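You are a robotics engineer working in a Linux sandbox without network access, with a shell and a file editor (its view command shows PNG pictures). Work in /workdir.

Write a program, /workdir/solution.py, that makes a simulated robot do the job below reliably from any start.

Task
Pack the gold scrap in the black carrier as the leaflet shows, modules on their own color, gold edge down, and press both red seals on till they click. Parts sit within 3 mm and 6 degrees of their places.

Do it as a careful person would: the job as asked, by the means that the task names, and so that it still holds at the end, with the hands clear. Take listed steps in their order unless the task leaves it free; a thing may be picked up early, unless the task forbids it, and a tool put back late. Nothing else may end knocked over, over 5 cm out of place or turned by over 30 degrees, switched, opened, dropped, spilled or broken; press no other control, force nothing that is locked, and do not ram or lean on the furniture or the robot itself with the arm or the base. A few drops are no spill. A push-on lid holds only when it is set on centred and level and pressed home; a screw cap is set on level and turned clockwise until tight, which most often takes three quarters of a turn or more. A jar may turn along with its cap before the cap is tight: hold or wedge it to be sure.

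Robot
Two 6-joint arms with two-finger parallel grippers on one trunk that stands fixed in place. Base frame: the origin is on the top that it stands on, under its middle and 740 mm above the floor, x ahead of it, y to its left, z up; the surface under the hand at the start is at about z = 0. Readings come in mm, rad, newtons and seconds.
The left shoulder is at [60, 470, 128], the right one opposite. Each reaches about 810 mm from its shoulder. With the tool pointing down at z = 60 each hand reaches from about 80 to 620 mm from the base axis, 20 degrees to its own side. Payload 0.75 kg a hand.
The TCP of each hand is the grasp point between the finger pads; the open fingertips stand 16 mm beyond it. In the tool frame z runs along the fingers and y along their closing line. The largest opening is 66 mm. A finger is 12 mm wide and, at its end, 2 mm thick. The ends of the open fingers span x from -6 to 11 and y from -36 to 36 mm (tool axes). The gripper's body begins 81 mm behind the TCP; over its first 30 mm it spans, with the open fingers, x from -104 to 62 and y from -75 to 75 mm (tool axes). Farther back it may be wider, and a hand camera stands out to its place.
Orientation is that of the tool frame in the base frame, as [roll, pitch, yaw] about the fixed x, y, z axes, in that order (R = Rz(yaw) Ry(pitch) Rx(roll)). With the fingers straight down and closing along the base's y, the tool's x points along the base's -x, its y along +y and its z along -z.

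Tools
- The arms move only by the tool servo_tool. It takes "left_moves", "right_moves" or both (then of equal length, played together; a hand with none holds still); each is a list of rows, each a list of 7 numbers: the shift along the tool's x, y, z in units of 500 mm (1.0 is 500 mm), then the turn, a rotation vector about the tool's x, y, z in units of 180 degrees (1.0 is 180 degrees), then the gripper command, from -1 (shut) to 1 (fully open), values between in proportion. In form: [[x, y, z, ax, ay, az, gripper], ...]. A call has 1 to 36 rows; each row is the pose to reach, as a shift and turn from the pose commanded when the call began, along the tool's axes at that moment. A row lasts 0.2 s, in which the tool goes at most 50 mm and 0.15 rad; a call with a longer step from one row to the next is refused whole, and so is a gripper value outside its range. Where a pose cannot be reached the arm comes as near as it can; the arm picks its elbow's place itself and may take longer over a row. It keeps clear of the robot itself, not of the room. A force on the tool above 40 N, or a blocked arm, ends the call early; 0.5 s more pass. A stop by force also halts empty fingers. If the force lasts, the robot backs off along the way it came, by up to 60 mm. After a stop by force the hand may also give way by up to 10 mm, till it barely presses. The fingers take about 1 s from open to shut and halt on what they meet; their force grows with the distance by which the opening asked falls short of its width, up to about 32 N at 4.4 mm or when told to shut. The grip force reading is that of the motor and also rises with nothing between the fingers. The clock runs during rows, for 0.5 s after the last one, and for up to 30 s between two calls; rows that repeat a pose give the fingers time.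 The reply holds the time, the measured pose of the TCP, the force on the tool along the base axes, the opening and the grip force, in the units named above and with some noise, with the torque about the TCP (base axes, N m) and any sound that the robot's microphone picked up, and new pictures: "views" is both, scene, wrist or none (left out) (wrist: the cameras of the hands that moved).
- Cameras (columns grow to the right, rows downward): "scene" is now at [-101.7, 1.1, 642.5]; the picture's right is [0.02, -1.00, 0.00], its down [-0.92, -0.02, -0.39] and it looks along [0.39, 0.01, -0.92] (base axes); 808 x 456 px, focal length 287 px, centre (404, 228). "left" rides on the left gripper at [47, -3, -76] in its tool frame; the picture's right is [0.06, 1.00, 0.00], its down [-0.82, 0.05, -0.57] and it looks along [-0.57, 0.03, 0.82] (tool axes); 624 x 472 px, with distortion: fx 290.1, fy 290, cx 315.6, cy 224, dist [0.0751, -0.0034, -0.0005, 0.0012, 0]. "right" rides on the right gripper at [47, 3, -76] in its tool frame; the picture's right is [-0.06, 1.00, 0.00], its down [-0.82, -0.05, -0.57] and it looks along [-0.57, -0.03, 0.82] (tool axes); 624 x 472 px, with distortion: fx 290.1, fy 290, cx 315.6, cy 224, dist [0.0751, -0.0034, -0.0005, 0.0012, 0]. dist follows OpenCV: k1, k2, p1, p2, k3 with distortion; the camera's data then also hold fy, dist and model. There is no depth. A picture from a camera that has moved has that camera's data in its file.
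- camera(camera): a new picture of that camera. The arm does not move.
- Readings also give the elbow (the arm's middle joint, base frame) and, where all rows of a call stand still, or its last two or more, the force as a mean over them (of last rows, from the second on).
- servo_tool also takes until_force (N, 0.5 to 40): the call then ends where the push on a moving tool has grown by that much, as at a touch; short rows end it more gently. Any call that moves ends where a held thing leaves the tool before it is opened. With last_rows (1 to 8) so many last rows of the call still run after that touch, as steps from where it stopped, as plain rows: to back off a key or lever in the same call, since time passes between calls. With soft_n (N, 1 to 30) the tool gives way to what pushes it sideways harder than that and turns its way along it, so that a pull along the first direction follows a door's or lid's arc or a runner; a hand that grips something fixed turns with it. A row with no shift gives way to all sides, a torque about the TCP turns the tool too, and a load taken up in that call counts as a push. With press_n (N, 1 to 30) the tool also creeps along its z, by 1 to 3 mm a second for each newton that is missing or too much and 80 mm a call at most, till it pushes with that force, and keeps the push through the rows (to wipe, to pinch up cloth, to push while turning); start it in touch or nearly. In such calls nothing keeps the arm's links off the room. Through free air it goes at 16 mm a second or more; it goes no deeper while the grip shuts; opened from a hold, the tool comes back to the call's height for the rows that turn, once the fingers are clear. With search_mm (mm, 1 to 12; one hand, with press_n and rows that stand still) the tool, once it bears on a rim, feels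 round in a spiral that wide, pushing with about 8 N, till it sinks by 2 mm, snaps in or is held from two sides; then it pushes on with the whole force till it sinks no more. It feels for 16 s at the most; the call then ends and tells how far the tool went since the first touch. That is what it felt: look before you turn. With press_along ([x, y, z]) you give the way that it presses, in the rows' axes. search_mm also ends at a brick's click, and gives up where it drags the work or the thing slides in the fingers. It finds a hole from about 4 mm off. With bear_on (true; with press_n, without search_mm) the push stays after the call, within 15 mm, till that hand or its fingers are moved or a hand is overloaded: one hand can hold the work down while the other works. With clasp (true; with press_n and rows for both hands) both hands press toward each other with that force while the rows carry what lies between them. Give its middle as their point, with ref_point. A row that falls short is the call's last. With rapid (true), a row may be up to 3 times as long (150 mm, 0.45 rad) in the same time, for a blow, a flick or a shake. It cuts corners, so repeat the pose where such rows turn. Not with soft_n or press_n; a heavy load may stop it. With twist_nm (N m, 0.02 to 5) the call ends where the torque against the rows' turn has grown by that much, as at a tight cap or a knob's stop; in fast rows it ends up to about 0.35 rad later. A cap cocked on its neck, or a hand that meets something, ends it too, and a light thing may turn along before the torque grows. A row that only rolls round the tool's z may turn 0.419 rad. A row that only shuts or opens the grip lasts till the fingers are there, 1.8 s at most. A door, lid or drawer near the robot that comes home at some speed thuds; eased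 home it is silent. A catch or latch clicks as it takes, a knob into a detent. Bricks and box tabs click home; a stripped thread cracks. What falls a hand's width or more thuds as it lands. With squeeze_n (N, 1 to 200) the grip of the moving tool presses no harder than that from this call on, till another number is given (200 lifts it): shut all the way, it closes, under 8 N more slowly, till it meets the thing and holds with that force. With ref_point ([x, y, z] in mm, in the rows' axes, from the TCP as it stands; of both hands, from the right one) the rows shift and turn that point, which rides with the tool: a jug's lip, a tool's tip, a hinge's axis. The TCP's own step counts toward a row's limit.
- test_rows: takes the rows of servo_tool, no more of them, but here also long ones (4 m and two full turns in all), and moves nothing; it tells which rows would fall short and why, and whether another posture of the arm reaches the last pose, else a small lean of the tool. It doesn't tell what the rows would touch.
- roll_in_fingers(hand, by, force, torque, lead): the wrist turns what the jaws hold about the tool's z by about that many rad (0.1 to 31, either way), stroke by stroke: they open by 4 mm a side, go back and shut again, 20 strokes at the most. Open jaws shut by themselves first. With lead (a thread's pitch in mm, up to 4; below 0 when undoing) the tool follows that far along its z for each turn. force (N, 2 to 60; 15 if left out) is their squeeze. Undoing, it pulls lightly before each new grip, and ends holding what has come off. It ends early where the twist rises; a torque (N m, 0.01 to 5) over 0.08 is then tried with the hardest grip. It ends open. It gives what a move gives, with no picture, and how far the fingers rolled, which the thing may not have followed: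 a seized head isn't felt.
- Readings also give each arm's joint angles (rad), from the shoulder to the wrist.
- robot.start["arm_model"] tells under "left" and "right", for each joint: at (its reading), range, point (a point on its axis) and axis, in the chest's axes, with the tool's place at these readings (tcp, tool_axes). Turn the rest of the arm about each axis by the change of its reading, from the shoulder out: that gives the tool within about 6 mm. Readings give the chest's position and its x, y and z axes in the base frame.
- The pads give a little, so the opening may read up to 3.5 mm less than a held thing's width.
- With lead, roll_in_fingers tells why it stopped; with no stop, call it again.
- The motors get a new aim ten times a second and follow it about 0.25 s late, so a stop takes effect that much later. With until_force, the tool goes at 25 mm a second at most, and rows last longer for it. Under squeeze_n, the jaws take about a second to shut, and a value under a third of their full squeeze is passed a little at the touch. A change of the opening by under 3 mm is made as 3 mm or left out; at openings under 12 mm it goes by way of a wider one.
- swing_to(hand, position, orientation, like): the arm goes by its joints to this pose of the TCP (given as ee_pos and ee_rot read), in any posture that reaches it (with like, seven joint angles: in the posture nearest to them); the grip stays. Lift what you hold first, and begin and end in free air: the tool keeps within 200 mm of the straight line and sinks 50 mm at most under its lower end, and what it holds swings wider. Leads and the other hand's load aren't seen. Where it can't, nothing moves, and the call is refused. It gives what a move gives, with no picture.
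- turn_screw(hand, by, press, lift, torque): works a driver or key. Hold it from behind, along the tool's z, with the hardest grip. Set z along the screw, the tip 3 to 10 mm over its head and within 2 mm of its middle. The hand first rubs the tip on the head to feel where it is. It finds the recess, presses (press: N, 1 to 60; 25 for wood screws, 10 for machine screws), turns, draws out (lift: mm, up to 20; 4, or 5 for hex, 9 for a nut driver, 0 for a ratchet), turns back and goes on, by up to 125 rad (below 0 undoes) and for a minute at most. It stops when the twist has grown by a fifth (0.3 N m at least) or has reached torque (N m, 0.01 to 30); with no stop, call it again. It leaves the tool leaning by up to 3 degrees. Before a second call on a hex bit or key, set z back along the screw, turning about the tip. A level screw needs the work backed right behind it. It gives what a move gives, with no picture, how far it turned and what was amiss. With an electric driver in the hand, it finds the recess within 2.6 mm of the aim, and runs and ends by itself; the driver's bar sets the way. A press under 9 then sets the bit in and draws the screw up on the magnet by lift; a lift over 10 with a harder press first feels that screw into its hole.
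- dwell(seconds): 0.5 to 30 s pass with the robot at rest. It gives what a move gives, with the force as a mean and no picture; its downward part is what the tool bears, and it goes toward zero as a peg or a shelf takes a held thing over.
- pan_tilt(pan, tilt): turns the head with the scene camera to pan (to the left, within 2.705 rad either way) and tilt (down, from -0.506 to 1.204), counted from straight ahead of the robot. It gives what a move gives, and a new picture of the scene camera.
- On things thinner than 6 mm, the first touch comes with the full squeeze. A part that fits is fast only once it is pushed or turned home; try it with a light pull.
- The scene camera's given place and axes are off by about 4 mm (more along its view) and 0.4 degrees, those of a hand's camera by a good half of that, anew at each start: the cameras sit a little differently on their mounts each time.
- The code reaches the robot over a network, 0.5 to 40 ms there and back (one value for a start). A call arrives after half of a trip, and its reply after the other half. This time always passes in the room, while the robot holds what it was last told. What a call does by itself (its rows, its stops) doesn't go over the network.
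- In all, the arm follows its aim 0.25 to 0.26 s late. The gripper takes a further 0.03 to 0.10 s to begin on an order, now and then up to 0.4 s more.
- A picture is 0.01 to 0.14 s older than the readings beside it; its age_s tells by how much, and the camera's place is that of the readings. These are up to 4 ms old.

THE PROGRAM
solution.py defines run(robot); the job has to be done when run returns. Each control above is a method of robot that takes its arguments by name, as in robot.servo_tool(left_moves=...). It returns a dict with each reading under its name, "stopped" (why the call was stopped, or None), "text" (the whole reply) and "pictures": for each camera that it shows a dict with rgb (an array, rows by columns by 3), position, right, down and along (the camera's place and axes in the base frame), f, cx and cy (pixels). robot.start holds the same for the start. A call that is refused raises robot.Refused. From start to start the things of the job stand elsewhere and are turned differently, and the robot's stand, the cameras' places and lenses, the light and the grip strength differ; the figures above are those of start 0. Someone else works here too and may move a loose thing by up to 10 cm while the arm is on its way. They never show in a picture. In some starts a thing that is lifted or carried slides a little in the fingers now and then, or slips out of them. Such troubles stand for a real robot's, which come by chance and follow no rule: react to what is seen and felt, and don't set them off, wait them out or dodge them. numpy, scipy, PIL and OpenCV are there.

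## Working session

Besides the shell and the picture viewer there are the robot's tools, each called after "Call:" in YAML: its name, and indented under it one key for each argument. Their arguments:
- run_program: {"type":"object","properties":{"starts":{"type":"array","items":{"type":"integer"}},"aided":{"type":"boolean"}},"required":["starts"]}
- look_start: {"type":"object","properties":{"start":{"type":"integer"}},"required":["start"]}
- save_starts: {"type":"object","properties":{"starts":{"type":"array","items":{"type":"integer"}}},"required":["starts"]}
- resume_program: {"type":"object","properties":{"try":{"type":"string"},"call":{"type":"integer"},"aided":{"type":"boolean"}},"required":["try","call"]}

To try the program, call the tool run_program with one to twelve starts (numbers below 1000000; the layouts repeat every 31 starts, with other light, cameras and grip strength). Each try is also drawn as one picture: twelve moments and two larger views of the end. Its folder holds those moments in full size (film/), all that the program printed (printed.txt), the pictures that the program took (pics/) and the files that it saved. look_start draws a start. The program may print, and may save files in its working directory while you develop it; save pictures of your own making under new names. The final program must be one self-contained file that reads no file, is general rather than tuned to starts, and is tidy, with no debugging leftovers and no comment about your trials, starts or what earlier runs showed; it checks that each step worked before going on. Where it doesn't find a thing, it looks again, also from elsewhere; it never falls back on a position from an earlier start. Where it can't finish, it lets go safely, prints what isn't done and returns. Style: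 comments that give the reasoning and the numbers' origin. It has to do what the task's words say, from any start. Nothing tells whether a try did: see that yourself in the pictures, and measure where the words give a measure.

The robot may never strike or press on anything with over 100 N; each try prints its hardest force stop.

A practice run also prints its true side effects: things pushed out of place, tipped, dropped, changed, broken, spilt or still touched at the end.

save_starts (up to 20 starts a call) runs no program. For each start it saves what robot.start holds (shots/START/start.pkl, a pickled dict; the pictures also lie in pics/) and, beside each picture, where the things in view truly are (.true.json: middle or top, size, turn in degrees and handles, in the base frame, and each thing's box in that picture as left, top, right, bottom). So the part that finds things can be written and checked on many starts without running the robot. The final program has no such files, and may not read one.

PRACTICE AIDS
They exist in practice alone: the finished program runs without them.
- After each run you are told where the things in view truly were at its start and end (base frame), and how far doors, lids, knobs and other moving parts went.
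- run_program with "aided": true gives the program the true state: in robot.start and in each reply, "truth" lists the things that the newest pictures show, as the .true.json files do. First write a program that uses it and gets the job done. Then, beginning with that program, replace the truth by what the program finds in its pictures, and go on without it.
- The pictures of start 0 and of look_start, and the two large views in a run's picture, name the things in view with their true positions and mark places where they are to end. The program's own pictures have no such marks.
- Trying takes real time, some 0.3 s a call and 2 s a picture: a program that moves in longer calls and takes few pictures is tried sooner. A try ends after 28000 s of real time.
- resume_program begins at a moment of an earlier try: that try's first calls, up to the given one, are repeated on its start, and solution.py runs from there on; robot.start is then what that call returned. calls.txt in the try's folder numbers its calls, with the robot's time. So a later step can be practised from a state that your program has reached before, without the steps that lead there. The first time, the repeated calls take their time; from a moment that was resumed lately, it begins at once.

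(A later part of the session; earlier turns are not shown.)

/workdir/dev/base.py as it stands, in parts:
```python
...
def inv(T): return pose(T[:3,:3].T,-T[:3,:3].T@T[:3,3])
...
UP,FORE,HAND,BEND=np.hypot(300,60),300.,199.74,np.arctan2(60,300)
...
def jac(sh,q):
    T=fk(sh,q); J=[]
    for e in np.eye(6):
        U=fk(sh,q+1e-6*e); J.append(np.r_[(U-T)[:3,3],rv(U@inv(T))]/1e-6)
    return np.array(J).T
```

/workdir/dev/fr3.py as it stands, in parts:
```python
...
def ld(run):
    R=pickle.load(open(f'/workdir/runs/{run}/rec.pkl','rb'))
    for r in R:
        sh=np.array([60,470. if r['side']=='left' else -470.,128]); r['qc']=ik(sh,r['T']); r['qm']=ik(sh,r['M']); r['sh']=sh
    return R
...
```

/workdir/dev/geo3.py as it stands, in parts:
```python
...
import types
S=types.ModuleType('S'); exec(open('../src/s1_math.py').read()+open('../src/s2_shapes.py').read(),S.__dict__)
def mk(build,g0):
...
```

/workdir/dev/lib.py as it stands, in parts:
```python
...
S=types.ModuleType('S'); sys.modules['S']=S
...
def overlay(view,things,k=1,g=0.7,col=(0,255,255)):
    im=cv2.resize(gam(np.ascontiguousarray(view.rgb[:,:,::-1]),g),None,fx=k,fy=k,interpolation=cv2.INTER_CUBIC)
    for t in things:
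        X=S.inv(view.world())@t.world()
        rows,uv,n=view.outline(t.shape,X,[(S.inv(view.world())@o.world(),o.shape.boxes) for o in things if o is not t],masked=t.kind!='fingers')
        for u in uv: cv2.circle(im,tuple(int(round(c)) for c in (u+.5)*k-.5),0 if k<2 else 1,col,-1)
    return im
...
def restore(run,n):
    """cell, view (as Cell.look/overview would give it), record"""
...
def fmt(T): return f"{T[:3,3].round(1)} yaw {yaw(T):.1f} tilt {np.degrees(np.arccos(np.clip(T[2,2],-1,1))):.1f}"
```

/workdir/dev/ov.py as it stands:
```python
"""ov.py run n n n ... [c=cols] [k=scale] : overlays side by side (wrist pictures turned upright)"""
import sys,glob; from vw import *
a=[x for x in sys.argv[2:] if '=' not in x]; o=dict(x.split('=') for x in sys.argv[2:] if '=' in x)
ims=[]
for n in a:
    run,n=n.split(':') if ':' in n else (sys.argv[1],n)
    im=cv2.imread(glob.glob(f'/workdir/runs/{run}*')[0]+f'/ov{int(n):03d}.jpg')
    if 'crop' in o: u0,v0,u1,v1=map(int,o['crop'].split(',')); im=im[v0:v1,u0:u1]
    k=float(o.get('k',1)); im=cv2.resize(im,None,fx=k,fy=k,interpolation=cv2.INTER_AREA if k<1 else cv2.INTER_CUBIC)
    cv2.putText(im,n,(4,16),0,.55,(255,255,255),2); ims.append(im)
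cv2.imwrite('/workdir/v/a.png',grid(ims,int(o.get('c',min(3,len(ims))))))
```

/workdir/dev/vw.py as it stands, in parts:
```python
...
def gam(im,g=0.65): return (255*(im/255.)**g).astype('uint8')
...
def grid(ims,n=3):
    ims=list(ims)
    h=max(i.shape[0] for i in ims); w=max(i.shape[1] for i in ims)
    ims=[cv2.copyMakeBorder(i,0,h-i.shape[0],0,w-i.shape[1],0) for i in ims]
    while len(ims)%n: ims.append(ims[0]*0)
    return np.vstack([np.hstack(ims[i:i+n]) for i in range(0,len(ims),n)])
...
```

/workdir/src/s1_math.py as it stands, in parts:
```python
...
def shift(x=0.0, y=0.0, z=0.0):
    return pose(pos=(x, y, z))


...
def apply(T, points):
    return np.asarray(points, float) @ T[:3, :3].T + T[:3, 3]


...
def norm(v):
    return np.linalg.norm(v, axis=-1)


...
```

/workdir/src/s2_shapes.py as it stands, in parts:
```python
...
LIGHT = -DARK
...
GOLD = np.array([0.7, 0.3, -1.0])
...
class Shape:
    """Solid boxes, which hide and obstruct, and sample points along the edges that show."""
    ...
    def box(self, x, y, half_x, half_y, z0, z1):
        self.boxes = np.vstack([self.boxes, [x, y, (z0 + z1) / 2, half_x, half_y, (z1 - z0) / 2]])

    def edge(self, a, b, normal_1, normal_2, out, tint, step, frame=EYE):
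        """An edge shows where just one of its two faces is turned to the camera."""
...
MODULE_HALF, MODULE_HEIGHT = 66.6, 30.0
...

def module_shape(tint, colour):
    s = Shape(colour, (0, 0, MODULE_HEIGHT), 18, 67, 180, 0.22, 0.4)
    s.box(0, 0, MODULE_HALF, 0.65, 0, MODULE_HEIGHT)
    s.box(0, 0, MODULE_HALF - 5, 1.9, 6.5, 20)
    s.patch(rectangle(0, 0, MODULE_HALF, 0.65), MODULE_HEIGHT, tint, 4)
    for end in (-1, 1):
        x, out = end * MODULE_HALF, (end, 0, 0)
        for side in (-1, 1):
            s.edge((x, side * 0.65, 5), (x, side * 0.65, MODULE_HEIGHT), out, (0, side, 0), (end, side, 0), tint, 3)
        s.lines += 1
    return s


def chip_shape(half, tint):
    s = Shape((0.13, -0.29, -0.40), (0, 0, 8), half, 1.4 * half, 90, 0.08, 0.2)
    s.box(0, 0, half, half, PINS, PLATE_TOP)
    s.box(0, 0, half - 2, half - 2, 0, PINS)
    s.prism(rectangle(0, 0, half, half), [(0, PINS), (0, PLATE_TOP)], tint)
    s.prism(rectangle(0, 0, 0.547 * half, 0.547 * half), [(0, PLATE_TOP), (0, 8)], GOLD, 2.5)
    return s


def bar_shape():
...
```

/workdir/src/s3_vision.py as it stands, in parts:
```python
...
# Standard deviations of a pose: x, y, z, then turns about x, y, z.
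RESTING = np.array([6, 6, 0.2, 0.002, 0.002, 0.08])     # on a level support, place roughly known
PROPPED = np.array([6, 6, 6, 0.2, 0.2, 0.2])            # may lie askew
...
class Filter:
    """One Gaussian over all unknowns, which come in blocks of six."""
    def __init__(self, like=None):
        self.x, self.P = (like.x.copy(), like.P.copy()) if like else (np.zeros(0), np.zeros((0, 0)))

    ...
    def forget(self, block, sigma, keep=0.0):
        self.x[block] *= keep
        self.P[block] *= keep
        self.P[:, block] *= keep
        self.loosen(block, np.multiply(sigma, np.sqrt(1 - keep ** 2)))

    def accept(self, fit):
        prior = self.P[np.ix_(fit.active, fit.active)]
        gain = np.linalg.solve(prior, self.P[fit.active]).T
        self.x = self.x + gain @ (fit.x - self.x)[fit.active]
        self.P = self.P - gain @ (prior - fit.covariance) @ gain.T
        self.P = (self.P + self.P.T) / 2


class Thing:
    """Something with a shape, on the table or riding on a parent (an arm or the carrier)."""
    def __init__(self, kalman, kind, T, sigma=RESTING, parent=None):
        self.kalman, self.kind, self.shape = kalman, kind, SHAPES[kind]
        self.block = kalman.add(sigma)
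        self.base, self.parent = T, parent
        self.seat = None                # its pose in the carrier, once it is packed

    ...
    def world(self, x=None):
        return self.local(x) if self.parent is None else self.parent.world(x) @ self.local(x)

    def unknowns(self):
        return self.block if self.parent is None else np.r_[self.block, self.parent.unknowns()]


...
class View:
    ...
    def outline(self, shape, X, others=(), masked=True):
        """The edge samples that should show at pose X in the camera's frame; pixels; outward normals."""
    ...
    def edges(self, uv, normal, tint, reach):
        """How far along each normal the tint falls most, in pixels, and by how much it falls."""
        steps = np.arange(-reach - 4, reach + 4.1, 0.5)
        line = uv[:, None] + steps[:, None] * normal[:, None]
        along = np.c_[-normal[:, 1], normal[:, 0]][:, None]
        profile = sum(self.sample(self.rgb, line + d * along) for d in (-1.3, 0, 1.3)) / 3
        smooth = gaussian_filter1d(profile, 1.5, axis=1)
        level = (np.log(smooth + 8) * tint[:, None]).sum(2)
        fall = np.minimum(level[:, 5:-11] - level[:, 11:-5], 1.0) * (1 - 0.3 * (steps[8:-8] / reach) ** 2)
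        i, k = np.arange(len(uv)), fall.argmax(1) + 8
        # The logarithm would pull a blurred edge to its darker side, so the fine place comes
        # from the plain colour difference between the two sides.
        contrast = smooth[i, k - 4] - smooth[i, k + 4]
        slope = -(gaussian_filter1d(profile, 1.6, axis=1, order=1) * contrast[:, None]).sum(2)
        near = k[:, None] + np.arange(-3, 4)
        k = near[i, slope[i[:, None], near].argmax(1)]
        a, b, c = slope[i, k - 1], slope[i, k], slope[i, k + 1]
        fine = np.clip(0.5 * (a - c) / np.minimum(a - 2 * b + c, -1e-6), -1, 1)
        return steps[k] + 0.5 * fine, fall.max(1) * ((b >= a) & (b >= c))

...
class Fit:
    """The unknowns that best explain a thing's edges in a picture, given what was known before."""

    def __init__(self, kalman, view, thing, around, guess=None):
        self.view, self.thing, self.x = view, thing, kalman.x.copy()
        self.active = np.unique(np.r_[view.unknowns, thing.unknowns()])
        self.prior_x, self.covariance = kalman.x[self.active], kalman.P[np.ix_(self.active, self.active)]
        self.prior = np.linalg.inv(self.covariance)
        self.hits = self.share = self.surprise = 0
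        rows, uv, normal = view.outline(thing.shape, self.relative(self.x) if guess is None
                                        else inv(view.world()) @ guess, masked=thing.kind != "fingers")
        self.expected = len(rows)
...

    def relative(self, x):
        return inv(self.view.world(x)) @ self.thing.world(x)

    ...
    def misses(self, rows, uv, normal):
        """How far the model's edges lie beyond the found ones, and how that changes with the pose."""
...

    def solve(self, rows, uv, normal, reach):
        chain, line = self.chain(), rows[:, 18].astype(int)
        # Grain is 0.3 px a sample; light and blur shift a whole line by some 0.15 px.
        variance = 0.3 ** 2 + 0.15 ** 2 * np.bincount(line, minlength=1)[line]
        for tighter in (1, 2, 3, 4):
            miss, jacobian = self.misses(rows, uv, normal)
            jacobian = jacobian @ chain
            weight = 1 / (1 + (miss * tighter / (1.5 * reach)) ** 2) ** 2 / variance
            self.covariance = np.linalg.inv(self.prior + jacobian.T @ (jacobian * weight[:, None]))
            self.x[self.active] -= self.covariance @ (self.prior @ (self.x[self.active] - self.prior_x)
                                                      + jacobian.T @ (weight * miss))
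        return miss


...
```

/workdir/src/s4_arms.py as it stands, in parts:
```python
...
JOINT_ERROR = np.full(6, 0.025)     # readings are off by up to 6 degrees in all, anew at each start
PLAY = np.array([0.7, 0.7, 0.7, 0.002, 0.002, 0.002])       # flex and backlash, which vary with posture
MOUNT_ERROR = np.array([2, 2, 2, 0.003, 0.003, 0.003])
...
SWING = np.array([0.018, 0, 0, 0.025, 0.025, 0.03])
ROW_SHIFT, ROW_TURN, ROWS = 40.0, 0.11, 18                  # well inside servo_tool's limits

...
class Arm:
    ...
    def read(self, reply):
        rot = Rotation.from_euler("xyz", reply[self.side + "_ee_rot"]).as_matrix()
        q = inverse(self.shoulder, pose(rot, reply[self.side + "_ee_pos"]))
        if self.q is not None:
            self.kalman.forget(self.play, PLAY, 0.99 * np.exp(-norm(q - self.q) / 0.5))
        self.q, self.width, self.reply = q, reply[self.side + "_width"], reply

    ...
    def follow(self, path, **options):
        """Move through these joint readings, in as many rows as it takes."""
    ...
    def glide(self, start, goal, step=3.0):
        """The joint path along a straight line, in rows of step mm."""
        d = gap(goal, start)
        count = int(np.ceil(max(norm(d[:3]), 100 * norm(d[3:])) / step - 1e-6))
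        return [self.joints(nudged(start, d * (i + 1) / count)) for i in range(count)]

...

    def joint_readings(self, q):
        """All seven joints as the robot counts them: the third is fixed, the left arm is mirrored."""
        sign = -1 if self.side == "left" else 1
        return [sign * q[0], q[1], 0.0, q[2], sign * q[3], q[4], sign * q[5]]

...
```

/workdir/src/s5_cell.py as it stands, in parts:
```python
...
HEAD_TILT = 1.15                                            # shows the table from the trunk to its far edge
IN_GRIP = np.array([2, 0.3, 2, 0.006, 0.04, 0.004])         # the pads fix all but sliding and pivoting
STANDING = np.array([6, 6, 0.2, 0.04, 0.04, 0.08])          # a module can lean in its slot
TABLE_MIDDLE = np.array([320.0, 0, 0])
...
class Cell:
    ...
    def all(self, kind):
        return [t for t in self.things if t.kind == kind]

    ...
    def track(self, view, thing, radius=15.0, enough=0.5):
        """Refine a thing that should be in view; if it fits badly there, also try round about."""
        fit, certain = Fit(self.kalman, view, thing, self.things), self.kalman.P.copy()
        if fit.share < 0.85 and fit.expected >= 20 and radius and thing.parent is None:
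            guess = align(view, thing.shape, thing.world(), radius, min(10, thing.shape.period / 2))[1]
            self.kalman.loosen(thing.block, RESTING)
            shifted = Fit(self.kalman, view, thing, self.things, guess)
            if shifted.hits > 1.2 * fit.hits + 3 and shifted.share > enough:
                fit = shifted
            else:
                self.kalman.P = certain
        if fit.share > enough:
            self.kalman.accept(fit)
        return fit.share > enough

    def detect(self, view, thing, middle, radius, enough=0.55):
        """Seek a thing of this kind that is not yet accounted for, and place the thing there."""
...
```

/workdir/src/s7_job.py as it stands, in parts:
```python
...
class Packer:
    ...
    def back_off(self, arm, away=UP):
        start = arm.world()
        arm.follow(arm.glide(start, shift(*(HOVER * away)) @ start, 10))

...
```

```bash
cd /workdir && cat > dev/fr5.py <<'E'
exec(open('/workdir/dev/fr3.py').read().split("if __name__")[0])
np.set_printoptions(formatter={'float':lambda x:f'{x:5.1f}'})
R=ld('012_start8')
for r in R: r['tau']=-jac(r['sh'],r['qm']).T@np.r_[np.array(r['F'])/1e3,r['Mo']]
s=[r for r in R if r['side']=='right' and r['tag']=='d'][12:36]
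for r in s: print('cmd-q',(r['qc']-r['qm'])*1e3,'tau',r['tau']*10,'q',(r['qm']-s[0]['qm'])*1e3)
print()
R=ld('006_start8')
for r in R: r['tau']=-jac(r['sh'],r['qm']).T@np.r_[np.array(r['F'])/1e3,r['Mo']]
s=[r for r in R if r['tag'] in('still','base')][:16]
for r in s: print(r['tag'][0],'cmd-q',(r['qc']-r['qm'])*1e3,'tau',r['tau']*10)
E
python3 dev/fr5.py
```

```text
cmd-q [  7.6 -13.7 -11.7   0.3   7.6   5.9] tau [ -2.2   3.0   5.5  -0.8   3.4  -0.5] q [  0.0   0.0   0.0   0.0   0.0   0.0]
cmd-q [  7.4 -13.6 -11.1  -0.5   5.1   5.9] tau [  4.1   0.3  -1.7   1.7  -1.5  -0.1] q [  0.2  -0.2   0.4   0.8   2.5  -0.0]
cmd-q [  7.4 -14.0  -9.6  -0.5   5.1   5.8] tau [ -1.3   4.3   6.5  -0.7   3.4   0.0] q [  0.3   0.3  -0.0   0.8   2.5   0.1]
cmd-q [  7.4 -13.7  -9.5  -0.5   5.6   5.9] tau [  3.1  -2.1   1.6   0.9   2.4  -0.1] q [  0.2   0.0   0.8   0.8   1.9  -0.0]
cmd-q [  7.4 -13.7  -8.5  -0.5   5.6   5.9] tau [ -6.2  -1.1  -1.6  -2.3  -0.7  -0.1] q [  0.2   0.0   0.8   0.8   1.9  -0.0]
cmd-q [  7.4 -15.4  -5.7   0.1  -5.6   6.1] tau [  2.2  -7.4 -14.6   0.6  -8.6  -0.1] q [  0.2   1.7  -1.0   0.2  13.2  -0.2]
cmd-q [  7.4 -15.4  -4.7   0.1  -5.6   6.1] tau [ -0.6   0.3  -1.8  -0.1  -2.0   0.5] q [  0.2   1.7  -1.0   0.2  13.2  -0.2]
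cmd-q [  7.8 -15.8  -3.2  -0.9  -4.0   6.6] tau [ -0.3  -2.2  -2.3  -0.8  -1.2   0.2] q [ -0.1   2.1  -1.5   1.2  11.5  -0.7]
cmd-q [  7.7 -15.4  -3.3  -0.9  -3.3   6.5] tau [  0.4  -1.2  -1.6  -0.2  -1.1  -0.1] q [ -0.0   1.7  -0.3   1.2  10.8  -0.6]
cmd-q [  7.0 -15.6  -2.5   0.8  -1.9   5.5] tau [ -4.6   3.0   5.6  -2.1   3.1  -0.1] q [  0.6   1.9  -0.2  -0.5   9.4   0.4]
cmd-q [  7.4 -16.5  -3.5  -0.4  -0.9   6.2] tau [  0.2   2.5   5.3  -0.0   3.1   0.3] q [  0.2   2.8   1.8   0.7   8.4  -0.3]
cmd-q [  7.3 -16.3  -4.2  -0.4   0.7   6.1] tau [  2.6   5.3   7.7   0.8   3.8   0.3] q [  0.3   2.5   3.6   0.7   6.9  -0.2]
cmd-q [  7.1 -16.5  -3.2   0.0  -0.0   5.8] tau [  0.1   2.8   4.4   0.4   2.1   0.4] q [  0.6   2.8   3.5   0.3   7.6   0.1]
cmd-q [  7.0 -16.1  -3.5   0.0   1.0   5.7] tau [  5.7   3.1   6.2   2.1   3.5   0.4] q [  0.7   2.4   4.8   0.3   6.6   0.2]
cmd-q [  7.1 -15.2  -9.2   0.0   6.7   5.8] tau [  0.9   1.4   5.7   0.3   4.0   0.2] q [  0.5   1.5  11.5   0.3   0.8   0.1]
cmd-q [  6.8 -15.6  -8.4  -0.7   2.4   5.8] tau [  2.5  -1.2  -2.8   1.6  -1.6   0.1] q [  0.8   1.9  11.8   1.0   5.2   0.1]
cmd-q [  6.8 -15.6  -7.4  -0.7   2.4   5.8] tau [  2.6  -1.9  -0.7   1.0   0.4  -0.1] q [  0.8   1.9  11.8   1.0   5.2   0.1]
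cmd-q [  6.6 -15.4  -6.8  -0.7   2.6   5.6] tau [ -1.1   5.4   3.4  -0.2   0.0  -0.0] q [  1.0   1.7  12.1   1.0   5.0   0.3]
cmd-q [  7.2 -15.4  -6.8  -1.6   5.3   6.3] tau [  0.6   3.1   5.4   0.5   3.3  -0.1] q [  0.5   1.7  13.2   1.9   2.3  -0.4]
cmd-q [  7.0 -15.3  -6.4  -1.6   5.7   6.1] tau [ -0.8   6.2   8.0   0.3   3.5  -0.2] q [  0.7   1.6  13.7   1.9   1.9  -0.2]
cmd-q [  6.7 -16.2  -4.9  -1.0  -7.3   6.1] tau [ -3.3  -4.5  -9.7  -1.5  -6.0  -0.1] q [  1.0   2.4  13.2   1.3  14.9  -0.2]
cmd-q [  6.7 -16.2  -3.9  -1.0  -7.3   6.1] tau [  0.9  -2.8  -7.9   0.4  -5.3   0.3] q [  1.0   2.4  13.2   1.3  14.9  -0.2]
cmd-q [  6.9 -16.0  -3.0  -1.9  -5.5   7.5] tau [  4.7   0.8  -1.5   2.1  -1.9   0.1] q [  0.7   2.3  13.4   2.2  13.1  -1.6]
cmd-q [  6.3 -16.2  -2.0  -0.3  -4.4   5.5] tau [  0.9   2.5   2.3   0.2   0.5   0.2] q [  1.4   2.5  13.3   0.6  12.0   0.4]

b cmd-q [ -1.6  -1.0 -37.1  -0.1  13.8   4.1] tau [ -6.1  -5.4 -12.3  -2.0  -8.4   0.5]
s cmd-q [ -1.9  -6.5 -27.0  -0.1   9.2   3.8] tau [ -0.3  -6.6 -11.9   0.1  -7.3   0.5]
s cmd-q [ -2.0  -6.9 -26.3  -0.1   8.9   3.7] tau [  7.6  -6.0 -14.1   3.0  -9.6   0.5]
s cmd-q [ -2.1  -7.3 -25.4  -0.1   8.3   3.6] tau [  0.1  -3.4 -12.2   0.3  -9.0   0.6]
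s cmd-q [ -2.1  -7.3 -25.4  -0.1   8.3   3.6] tau [  1.2  -4.1 -11.2   0.9  -8.0   0.3]
s cmd-q [ -2.1  -7.7 -24.7  -0.1   8.0   3.6] tau [ -3.3  -5.8  -9.8  -1.2  -5.9   0.4]
s cmd-q [ -2.2  -8.0 -24.0  -0.1   7.7   3.5] tau [  4.3  -6.4 -13.0   1.7  -8.2   0.1]
s cmd-q [ -2.1  -8.6 -23.0  -0.1   7.3   3.6] tau [ -4.9   0.5  -6.7  -1.7  -6.3   0.2]
b cmd-q [ -2.7  -7.8  -3.8   0.3   2.4  -6.3] tau [  0.6  -1.0  -1.2  -0.4  -0.5  -0.5]
s cmd-q [ -2.3  -9.6  -4.0   1.1  -0.6  -4.0] tau [ -1.8   4.0   2.1  -1.3   0.1  -0.6]
s cmd-q [ -2.5 -10.9  -2.3   1.9  -2.8  -4.3] tau [ -0.4   2.6  -0.1  -0.4  -1.3  -0.2]
s cmd-q [ -2.4 -10.5  -3.3   1.9  -2.2  -4.2] tau [ -5.2   3.8   2.1  -2.4   0.0  -0.3]
s cmd-q [ -2.7 -10.9  -3.3   2.6  -3.6  -4.5] tau [  0.6   1.2  -3.1  -0.0  -3.3  -0.3]
s cmd-q [ -2.7 -10.9  -3.3   2.6  -3.6  -4.5] tau [  3.8   0.1  -3.9   0.8  -3.5  -0.5]
s cmd-q [ -2.8 -11.7  -1.9   2.6  -4.3  -4.7] tau [ -0.3   2.1  -3.7  -0.2  -4.4  -0.6]
s cmd-q [ -2.7 -11.4  -2.8   2.6  -3.6  -4.6] tau [ -1.8  -0.8  -5.2  -1.2  -4.1  -0.3]
```

```bash
cd /workdir && python3 dev/ov.py 011 9 10 13 33 35 50 c=6 k=1.6 crop=230,0,400,472
```

```text
(no output)
```

View /workdir/v/a.png

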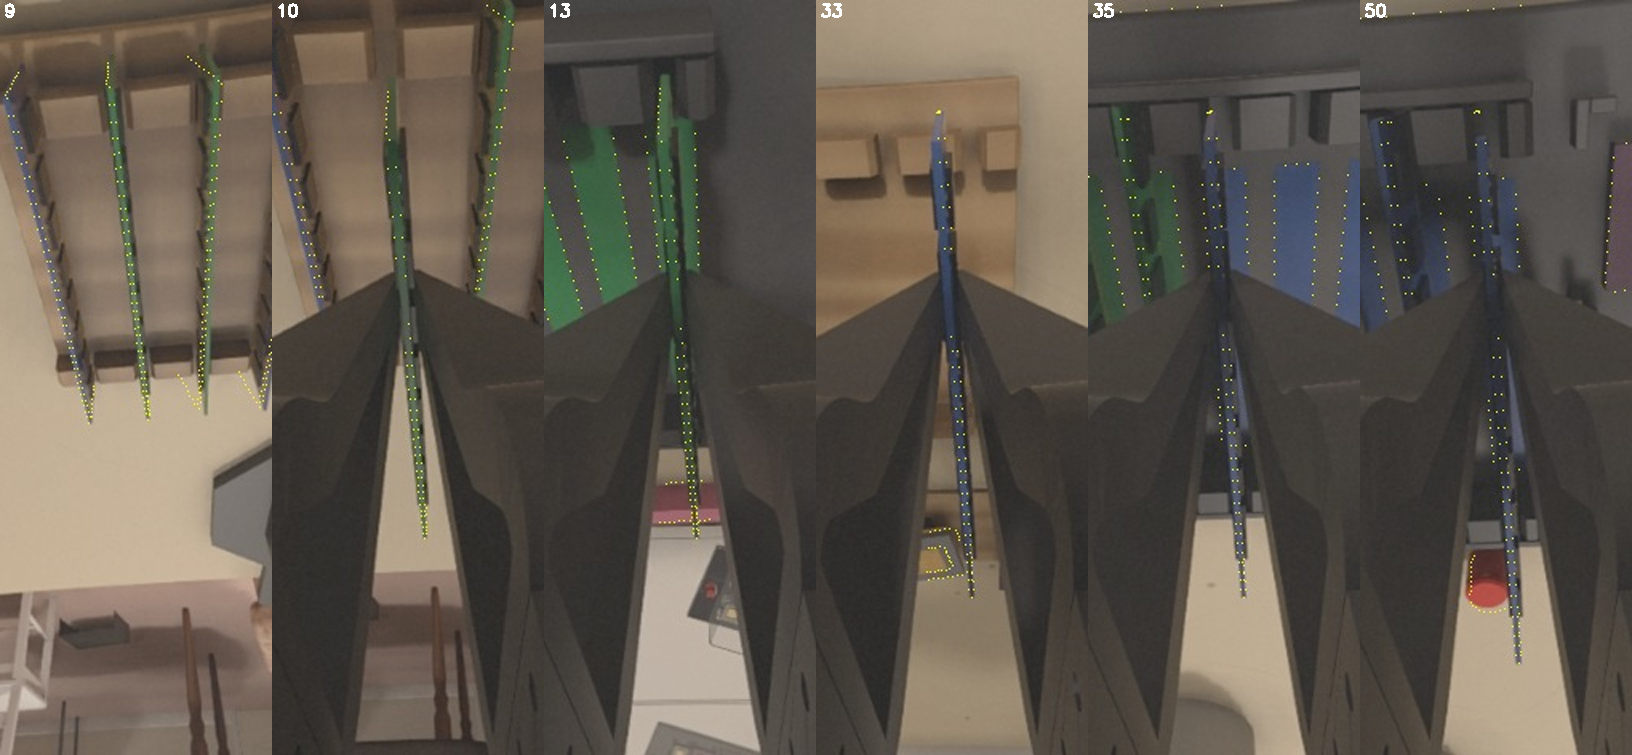

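```bash
cd /workdir && cat > dev/t5.py <<'E'
from lib import *
c,v,d=restore('011',44)
im=gam(np.ascontiguousarray(v.rgb[:,:,::-1]),0.6)
c2,v2,d2=restore('011',43); im2=gam(np.ascontiguousarray(v2.rgb[:,:,::-1]),0.5)
c3,v3,d3=restore('011',6); im3=gam(np.ascontiguousarray(v3.rgb[:,:,::-1]),0.6)
c4,v4,d4=restore('011',8); im4=gam(np.ascontiguousarray(v4.rgb[:,:,::-1]),0.6)
r=lambda i,u0,v0,u1,v1,k:cv2.resize(i[v0:v1,u0:u1],None,fx=k,fy=k,interpolation=cv2.INTER_CUBIC)
cv2.imwrite('/workdir/v/a.png',grid([r(im2,150,0,450,260,2),r(im3,150,0,450,260,2),r(im4,0,0,600,470,1)],3))
E
cd dev && python3 t5.py; cat vw.py
```

```text
import cv2,numpy as np,pickle
def gam(im,g=0.65): return (255*(im/255.)**g).astype('uint8')
def bgr(pic,g=0.65): return gam(np.ascontiguousarray(pic['rgb'][:,:,::-1]),g)
def grid(ims,n=3):
    ims=list(ims)
    h=max(i.shape[0] for i in ims); w=max(i.shape[1] for i in ims)
    ims=[cv2.copyMakeBorder(i,0,h-i.shape[0],0,w-i.shape[1],0) for i in ims]
    while len(ims)%n: ims.append(ims[0]*0)
    return np.vstack([np.hstack(ims[i:i+n]) for i in range(0,len(ims),n)])
def ticks(im,u0,v0,k,step=20):
    im=im.copy()
    for u in range(int(np.ceil(u0/step))*step,int(u0+im.shape[1]/k),step):
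        x=int((u-u0+.5)*k); cv2.line(im,(x,0),(x,6),(0,255,255)); cv2.putText(im,str(u),(x-10,17),0,0.35,(0,255,255))
    for v in range(int(np.ceil(v0/step))*step,int(v0+im.shape[0]/k),step):
        y=int((v-v0+.5)*k); cv2.line(im,(0,y),(6,y),(0,255,255)); cv2.putText(im,str(v),(8,y+4),0,0.35,(0,255,255))
    return im
def zoom(im,u0,v0,u1,v1,k,step=20): return ticks(cv2.resize(im[v0:v1,u0:u1],None,fx=k,fy=k,interpolation=cv2.INTER_CUBIC),u0,v0,k,step)
def load(run): return {l['name']:l for l in pickle.load(open(f'/workdir/runs/{run}/log.pkl','rb'))}
def plot(series,w=600,h=260,title='',xlim=None,ylim=None,lines=True):
    im=np.full((h,w,3),255,np.uint8); A=np.vstack([np.c_[s[0],s[1]] for s in series])
    xl=xlim or (A[:,0].min(),A[:,0].max()+1e-9); yl=ylim or (A[:,1].min(),A[:,1].max()+1e-9)
    f=lambda x,y:(int(35+(x-xl[0])/(xl[1]-xl[0])*(w-45)),int(h-18-(y-yl[0])/(yl[1]-yl[0])*(h-36)))
    def tk(l):
        s=10**np.floor(np.log10((l[1]-l[0])/4)); s*=1 if (l[1]-l[0])/s<9 else 2 if (l[1]-l[0])/s<18 else 5
        return np.arange(np.ceil(l[0]/s)*s,l[1]+1e-9,s)
    for x in tk(xl): cv2.line(im,f(x,yl[0]),f(x,yl[1]),(225,)*3); cv2.putText(im,f'{x:.4g}',(f(x,0)[0]-8,h-4),0,.35,(0,0,0))
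    for y in tk(yl): cv2.line(im,f(xl[0],y),f(xl[1],y),(225,)*3 if abs(y)>1e-9 else (120,)*3); cv2.putText(im,f'{y:.3g}',(2,f(0,y)[1]+4),0,.35,(0,0,0))
    for s,c in zip(series,[(255,0,0),(0,0,255),(0,150,0),(0,150,200),(200,0,200),(0,0,0)]*5):
        P=[f(x,y) for x,y in zip(s[0],s[1])]
        for p in P: cv2.circle(im,p,2,c,-1)
        if lines:
            for a,b in zip(P,P[1:]): cv2.line(im,a,b,c)
    cv2.putText(im,title,(40,12),0,.45,(0,100,0)); return im
```

View /workdir/v/a.png

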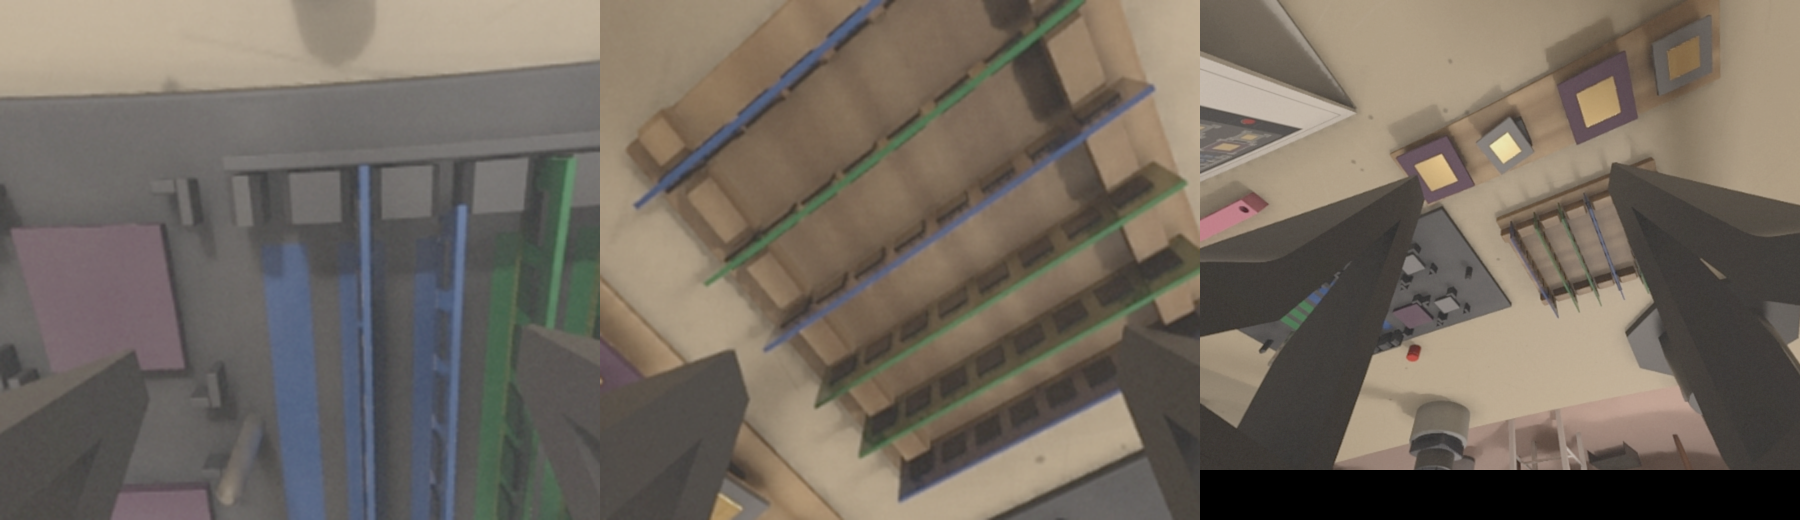

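```bash
cd /workdir && python3 - <<'E'
import re
def sub(f,a,b):
    s=open(f).read(); assert s.count(a)==1,(f,a,s.count(a)); open(f,'w').write(s.replace(a,b))
def between(f,a,b,new):
    s=open(f).read(); i=s.index(a); j=s.index(b,i); open(f,'w').write(s[:i]+new+s[j:])
open('dev/ed.py','w').write('''def sub(f,a,b):
    f='/workdir/src/'+f; s=open(f).read(); assert s.count(a)==1,(f,a,s.count(a)); open(f,'w').write(s.replace(a,b))
def between(f,a,b,new):
    f='/workdir/src/'+f; s=open(f).read(); i=s.index(a); j=s.index(b,i) if b else len(s); open(f,'w').write(s[:i]+new+s[j:])
''')
between('src/s2_shapes.py','def module_shape','def chip_shape','''def module_shape(tint, colour):
    """Seen at a slant the glossy faces mirror their surroundings; then only the rim keeps its colour."""
    s = Shape(colour, (0, 0, MODULE_HEIGHT), 18, 67, 180, 0.22, 0.4)
    s.box(0, 0, MODULE_HALF, 0.65, 0, MODULE_HEIGHT)
    s.box(0, 0, MODULE_HALF - 5, 1.9, 6.5, 20)
    face_on = (0, 0.5, 0.87), (0, -0.5, 0.87)       # these show within 30 degrees of a face's normal
    for side in (-1, 1):
        x, y = side * MODULE_HALF, side * 0.65
        a, b = (-x, y, MODULE_HEIGHT), (x, y, MODULE_HEIGHT)
        s.edge(a, b, UP, (0, y, 0), (0, side, 0), tint, 4)
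        s.edge(a, b, -UP, (0, y, 0), (0, side, 0), (tint + LIGHT) / 2, 4)
        s.lines += 1
        for z, up in ((0, -UP), (MODULE_HEIGHT, UP)):
            s.edge((x, -y, z), (x, y, z), up, (side, 0, 0), up + (side, 0, 0), tint, 2)
            s.lines += 1
        s.edge((x, 0, 4), (x, 0, MODULE_HEIGHT), *face_on, (side, 0, 0), tint, 3)
        s.lines += 1
    s.edge((-62, 0, 3.8), (62, 0, 3.8), *face_on, UP, GOLD, 4)
    return s


''')
f='src/s3_vision.py'
sub(f,"RESTING = np.array([6, 6, 0.2, 0.002, 0.002, 0.08])","RESTING = np.array([6, 6, 0.2, 0.001, 0.001, 0.08])")
sub(f,'''        steps = np.arange(-reach - 4, reach + 4.1, 0.5)
''','''        steps = np.arange(-np.ceil(reach.max()) - 4, np.ceil(reach.max()) + 4.1, 0.5)
''')
sub(f,'''        fall = np.minimum(level[:, 5:-11] - level[:, 11:-5], 1.0) * (1 - 0.3 * (steps[8:-8] / reach) ** 2)
''','''        out = abs(steps[8:-8]) / reach[:, None]
        fall = np.minimum(level[:, 5:-11] - level[:, 11:-5], 1.0) * (1 - 0.3 * out ** 2) * (out <= 1)
''')
between(f,'    def __init__(self, kalman, view, thing, around, guess=None):','    def relative','''    def __init__(self, kalman, view, thing, around, guess=None, limit=16):
        self.view, self.thing, self.x = view, thing, kalman.x.copy()
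        self.active = np.unique(np.r_[view.unknowns, thing.unknowns()])
        self.prior_x, self.covariance = kalman.x[self.active], kalman.P[np.ix_(self.active, self.active)]
        self.prior, before = np.linalg.inv(self.covariance), self.covariance
        self.hits = self.share = self.evidence = self.surprise = self.expected = 0
        masked = thing.kind != "fingers"
        if guess is not None:
            rows, uv, normal = view.outline(thing.shape, inv(view.world()) @ guess)
            self.solve(rows, uv, normal, 1000, self.chain())
        for _ in range(12):
            others = [(inv(view.world(self.x)) @ t.world(self.x), t.shape.boxes) for t in around if t is not thing]
            rows, uv, normal = view.outline(thing.shape, self.relative(self.x), others, masked)
            self.expected = len(rows)
            if len(rows) < 6:
                return
            # Each edge is sought as far as the filter's doubt about it reaches, then ever closer.
            chain = self.chain()
            jacobian = self.misses(rows, uv, normal)[1] @ chain
            reach = np.minimum(2 + 2.5 * np.sqrt(((jacobian @ before) * jacobian).sum(1)), limit)
            offset, fall = view.edges(uv, normal, rows[:, 15:18], reach)
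            clear = fall > 0.06         # about three times the grain of a dim picture
            miss = self.solve(rows[clear], (uv + offset[:, None] * normal)[clear], normal[clear], reach[clear], chain)
            if (abs(miss + offset[clear]) < reach[clear] / 4).all():
                if limit == 2:
                    break
                limit = reach.max() // 2 + 1
        hit = abs(miss) < 0.9
        self.hits = int(hit.sum())
        self.share = self.hits / (self.expected + 3)    # a mere scrap of outline counts less
        line = rows[:, 18].astype(int)                  # in the evidence, short and long lines weigh alike
        self.evidence = (np.minimum(fall, 0.3) / 0.3 / np.bincount(line)[line])[clear][hit].sum()
        moved = self.x[self.active] - self.prior_x
        self.surprise = np.sqrt(moved @ self.prior @ moved)

''')
between(f,'    def solve(self','        for tighter','''    def solve(self, rows, uv, normal, reach, chain):
        line = rows[:, 18].astype(int)
        # Grain is 0.3 px a sample; light and blur shift a whole line by some 0.25 px.
        variance = 0.3 ** 2 + 0.25 ** 2 * np.bincount(line, minlength=1)[line]
''')
f='src/s4_arms.py'
sub(f,"PLAY = np.array([0.7, 0.7, 0.7, 0.002, 0.002, 0.002]) ","PLAY = np.array([1.0, 1.0, 1.0, 0.004, 0.004, 0.004]) ")
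sub(f,"0.99 * np.exp(-norm(q - self.q) / 0.5)","0.98 * np.exp(-norm(q - self.q) / 0.5)")
sub(f,"ROW_SHIFT, ROW_TURN,","SLACK = np.array([0.004, 0.016, 0.013, 0, 0, 0])            # how far an aim must go back to reverse a joint\nROW_SHIFT, ROW_TURN,")
sub(f,"    def joint_readings",'''    def back_off(self, away, distance):
        """Leave in a straight line the way it came, taking up the joints' slack at once."""
        path = self.glide(self.world(), shift(*(distance * away)) @ self.world(), 10)
        slack = SLACK * np.clip((path[1] - self.q) / 0.01, -1, 1)
        self.follow([q + slack for q in path])

    def joint_readings''')
f='src/s5_cell.py'
sub(f,"IN_GRIP = np.array([2, 0.3, 2, 0.006, 0.04, 0.004])         # the pads fix all but sliding and pivoting\n","")
sub(f,"STANDING = np.array([6, 6, 0.2, 0.04, 0.04, 0.08]) ","STANDING = np.array([2, 2, 0.2, 0.008, 0.008, 0.02])")
sub(f,"shifted = Fit(self.kalman, view, thing, self.things, guess)","shifted = Fit(self.kalman, view, thing, self.things, guess, 10)")
E
cat > dev/t5.py <<'E'
from lib import *
def tr(d,t):
    o=[o for o in d['truth'] if o['name']=='memory module'] if isinstance(d['truth'],list) else [o for o in d['truth']['things'] if o['name']=='memory module']
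    c=S.apply(t.world(),[0,0,15]); o=min(o,key=lambda o:S.norm(c-o['centre'])); return f"ERR {(c-o['centre']).round(1)} tilt {o['tilt']}"
ims=[]
for n in (10,11,13,18,19,20,25,28,33,34,36,39,42,45,50):
    c,v,d=restore('011',n); a=d['arm']; t=a.held; k=c.kalman
    out=f'{n}'
    for sig,lim in (([1.5,.3,1.2,.006,.025,.004],16),([4,.3,3,.006,.08,.004],32)):
        k.forget(t.block,sig); k2=S.Filter(k); f=S.Fit(k,v,t,c.things,limit=lim); k.accept(f)
        out+=f" | {f.hits}/{f.expected} ev {f.evidence:.2f} s {f.surprise:.1f} {(k.x[t.block]*[1,1,1,57,57,57])[[0,2,4]].round(1)} {tr(d,t)}"
    print(out); ims.append(overlay(v,[t],1,.6)[:,270:380])
cv2.imwrite('/workdir/v/a.png',grid(ims,15))
c,v,d=restore('011',8); t=S.Thing(c.kalman,'small chip',S.EYE)
o=S.Fit.__init__
def g(s,*a,**k): o(s,*a,**k); print(s.hits,s.expected,round(s.surprise,1),fmt(s.thing.world(s.x)))
S.Fit.__init__=g
c.detect(v,t,np.array([435,-345,14.]),220)
E
cd dev && python3 t5.py
```

```text
10 | 27/60 ev 1.50 s 1.6 [ 1.1 -0.7 -1.6] ERR [ 4.3 -0.3 -1.2] tilt 1 | 27/60 ev 1.50 s 0.8 [ 1.  -0.6 -1.7] ERR [ 4.2 -0.2 -1.3] tilt 1
11 | 13/60 ev 0.82 s 1.2 [ 1.4 -0.1 -0.5] ERR [ 9.1 -2.3 -4.3] tilt 2 | 23/59 ev 1.43 s 1.9 [3.7 2.1 6.5] ERR [ 9.1 -2.2 -7. ] tilt 2
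13 | 21/61 ev 0.49 s 0.8 [-0.  -0.2 -0.2] ERR [ 6.5  0.1 -3.4] tilt 2 | 21/60 ev 0.52 s 0.9 [-0.3 -1.3 -1.6] ERR [ 6.1  0.1 -2.3] tilt 2
18 | 19/60 ev 1.25 s 1.2 [-1.6 -0.1  0.1] ERR [ 4.7 -0.   5.9] tilt 22 | 18/60 ev 1.28 s 0.7 [-1.7 -0.1 -0.5] ERR [4.6 0.  5.8] tilt 22
19 | 20/60 ev 1.24 s 1.2 [-1.5 -0.1  0.3] ERR [4.7 0.7 4.5] tilt 14 | 18/61 ev 1.20 s 0.5 [-1.4 -0.2  1.5] ERR [4.8 0.7 4.5] tilt 14
20 | 25/60 ev 0.60 s 0.2 [ 0.  -0.1 -0.1] ERR [ 2.5 -1.5  0.5] tilt 2 | 27/61 ev 2.23 s 2.0 [-1.   1.8  7.9] ERR [ 5.9 -1.5 -1.2] tilt 2
25 | 27/61 ev 1.96 s 2.1 [-2.5 -1.1 -1. ] ERR [4.6 0.9 0.5] tilt 2 | 27/61 ev 1.98 s 0.9 [-2.6 -0.9 -1.2] ERR [4.6 0.9 0.3] tilt 2
28 | 24/59 ev 0.89 s 1.0 [-0.6 -0.8 -0.9] ERR [ 2.5  1.  -0.6] tilt 3 | 22/61 ev 1.52 s 2.1 [-0.4  2.5  8.8] ERR [ 5.   1.1 -4. ] tilt 3
33 | 27/61 ev 2.29 s 2.1 [-2.5 -1.2 -1. ] ERR [ 5.2  1.  -0.3] tilt 2 | 30/61 ev 2.39 s 0.8 [-2.5 -1.3 -0.9] ERR [ 5.2  1.  -0.2] tilt 2
34 | 27/60 ev 1.39 s 1.8 [-1.1 -1.5 -1.6] ERR [ 5.4  1.3 -0.8] tilt 3 | 30/64 ev 1.96 s 5.0 [-17.1  -3.4   9.3] ERR [-13.5   1.3  -0.2] tilt 3
36 | 31/60 ev 1.49 s 1.8 [-1.1 -1.4 -1.6] ERR [ 5.6  2.1 -1. ] tilt 4 | 32/61 ev 2.06 s 3.3 [-12.   -2.    5.2] ERR [-7.1  1.9 -1.6] tilt 4
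39 | 21/62 ev 2.56 s 1.8 [-2.2 -1.2 -0.5] ERR [ 5.3  2.4 -1.1] tilt 12 | 19/62 ev 2.48 s 0.7 [-2.2 -1.2 -0.4] ERR [ 5.3  2.3 -1.1] tilt 12
42 | 36/61 ev 2.45 s 1.8 [-2.1 -1.3 -0.4] ERR [ 5.4  1.7 -2.6] tilt 3 | 34/61 ev 2.45 s 0.8 [-1.8 -1.7 -0. ] ERR [ 5.3  1.7 -2.1] tilt 3
45 | 25/61 ev 2.76 s 3.0 [-3.3 -2.2 -1.1] ERR [ 5.3  1.1 -0.5] tilt 2 | 21/61 ev 1.67 s 1.0 [-1.2 -2.  -2.7] ERR [ 2.8  1.1 -0.3] tilt 2
50 | 33/61 ev 2.44 s 2.9 [-3.1 -2.2 -1.1] ERR [ 5.   1.3 -1.7] tilt 4 | 32/61 ev 1.63 s 1.0 [-1.  -2.6 -1.7] ERR [ 7.2  1.3 -1.1] tilt 4
0 0 0 [ 423.8 -421.6   -0. ] yaw 0.0 tilt 0.0
66 80 1.0 [ 436.5 -474.5   16. ] yaw -0.4 tilt 0.0
52 80 1.7 [ 433.3 -479.4    0.1] yaw -0.5 tilt 0.0
77 80 3.1 [ 436.3 -474.3   13.8] yaw -1.0 tilt 2.5
78 80 2.9 [ 435.4 -475.5   12. ] yaw 88.8 tilt 2.2
76 80 3.1 [ 435.7 -475.7   12.1] yaw 179.1 tilt 1.1
73 80 3.3 [ 436.9 -474.7   13.9] yaw -90.7 tilt 1.9
78 80 2.9 [ 435.4 -475.5   12. ] yaw 88.8 tilt 2.2
```

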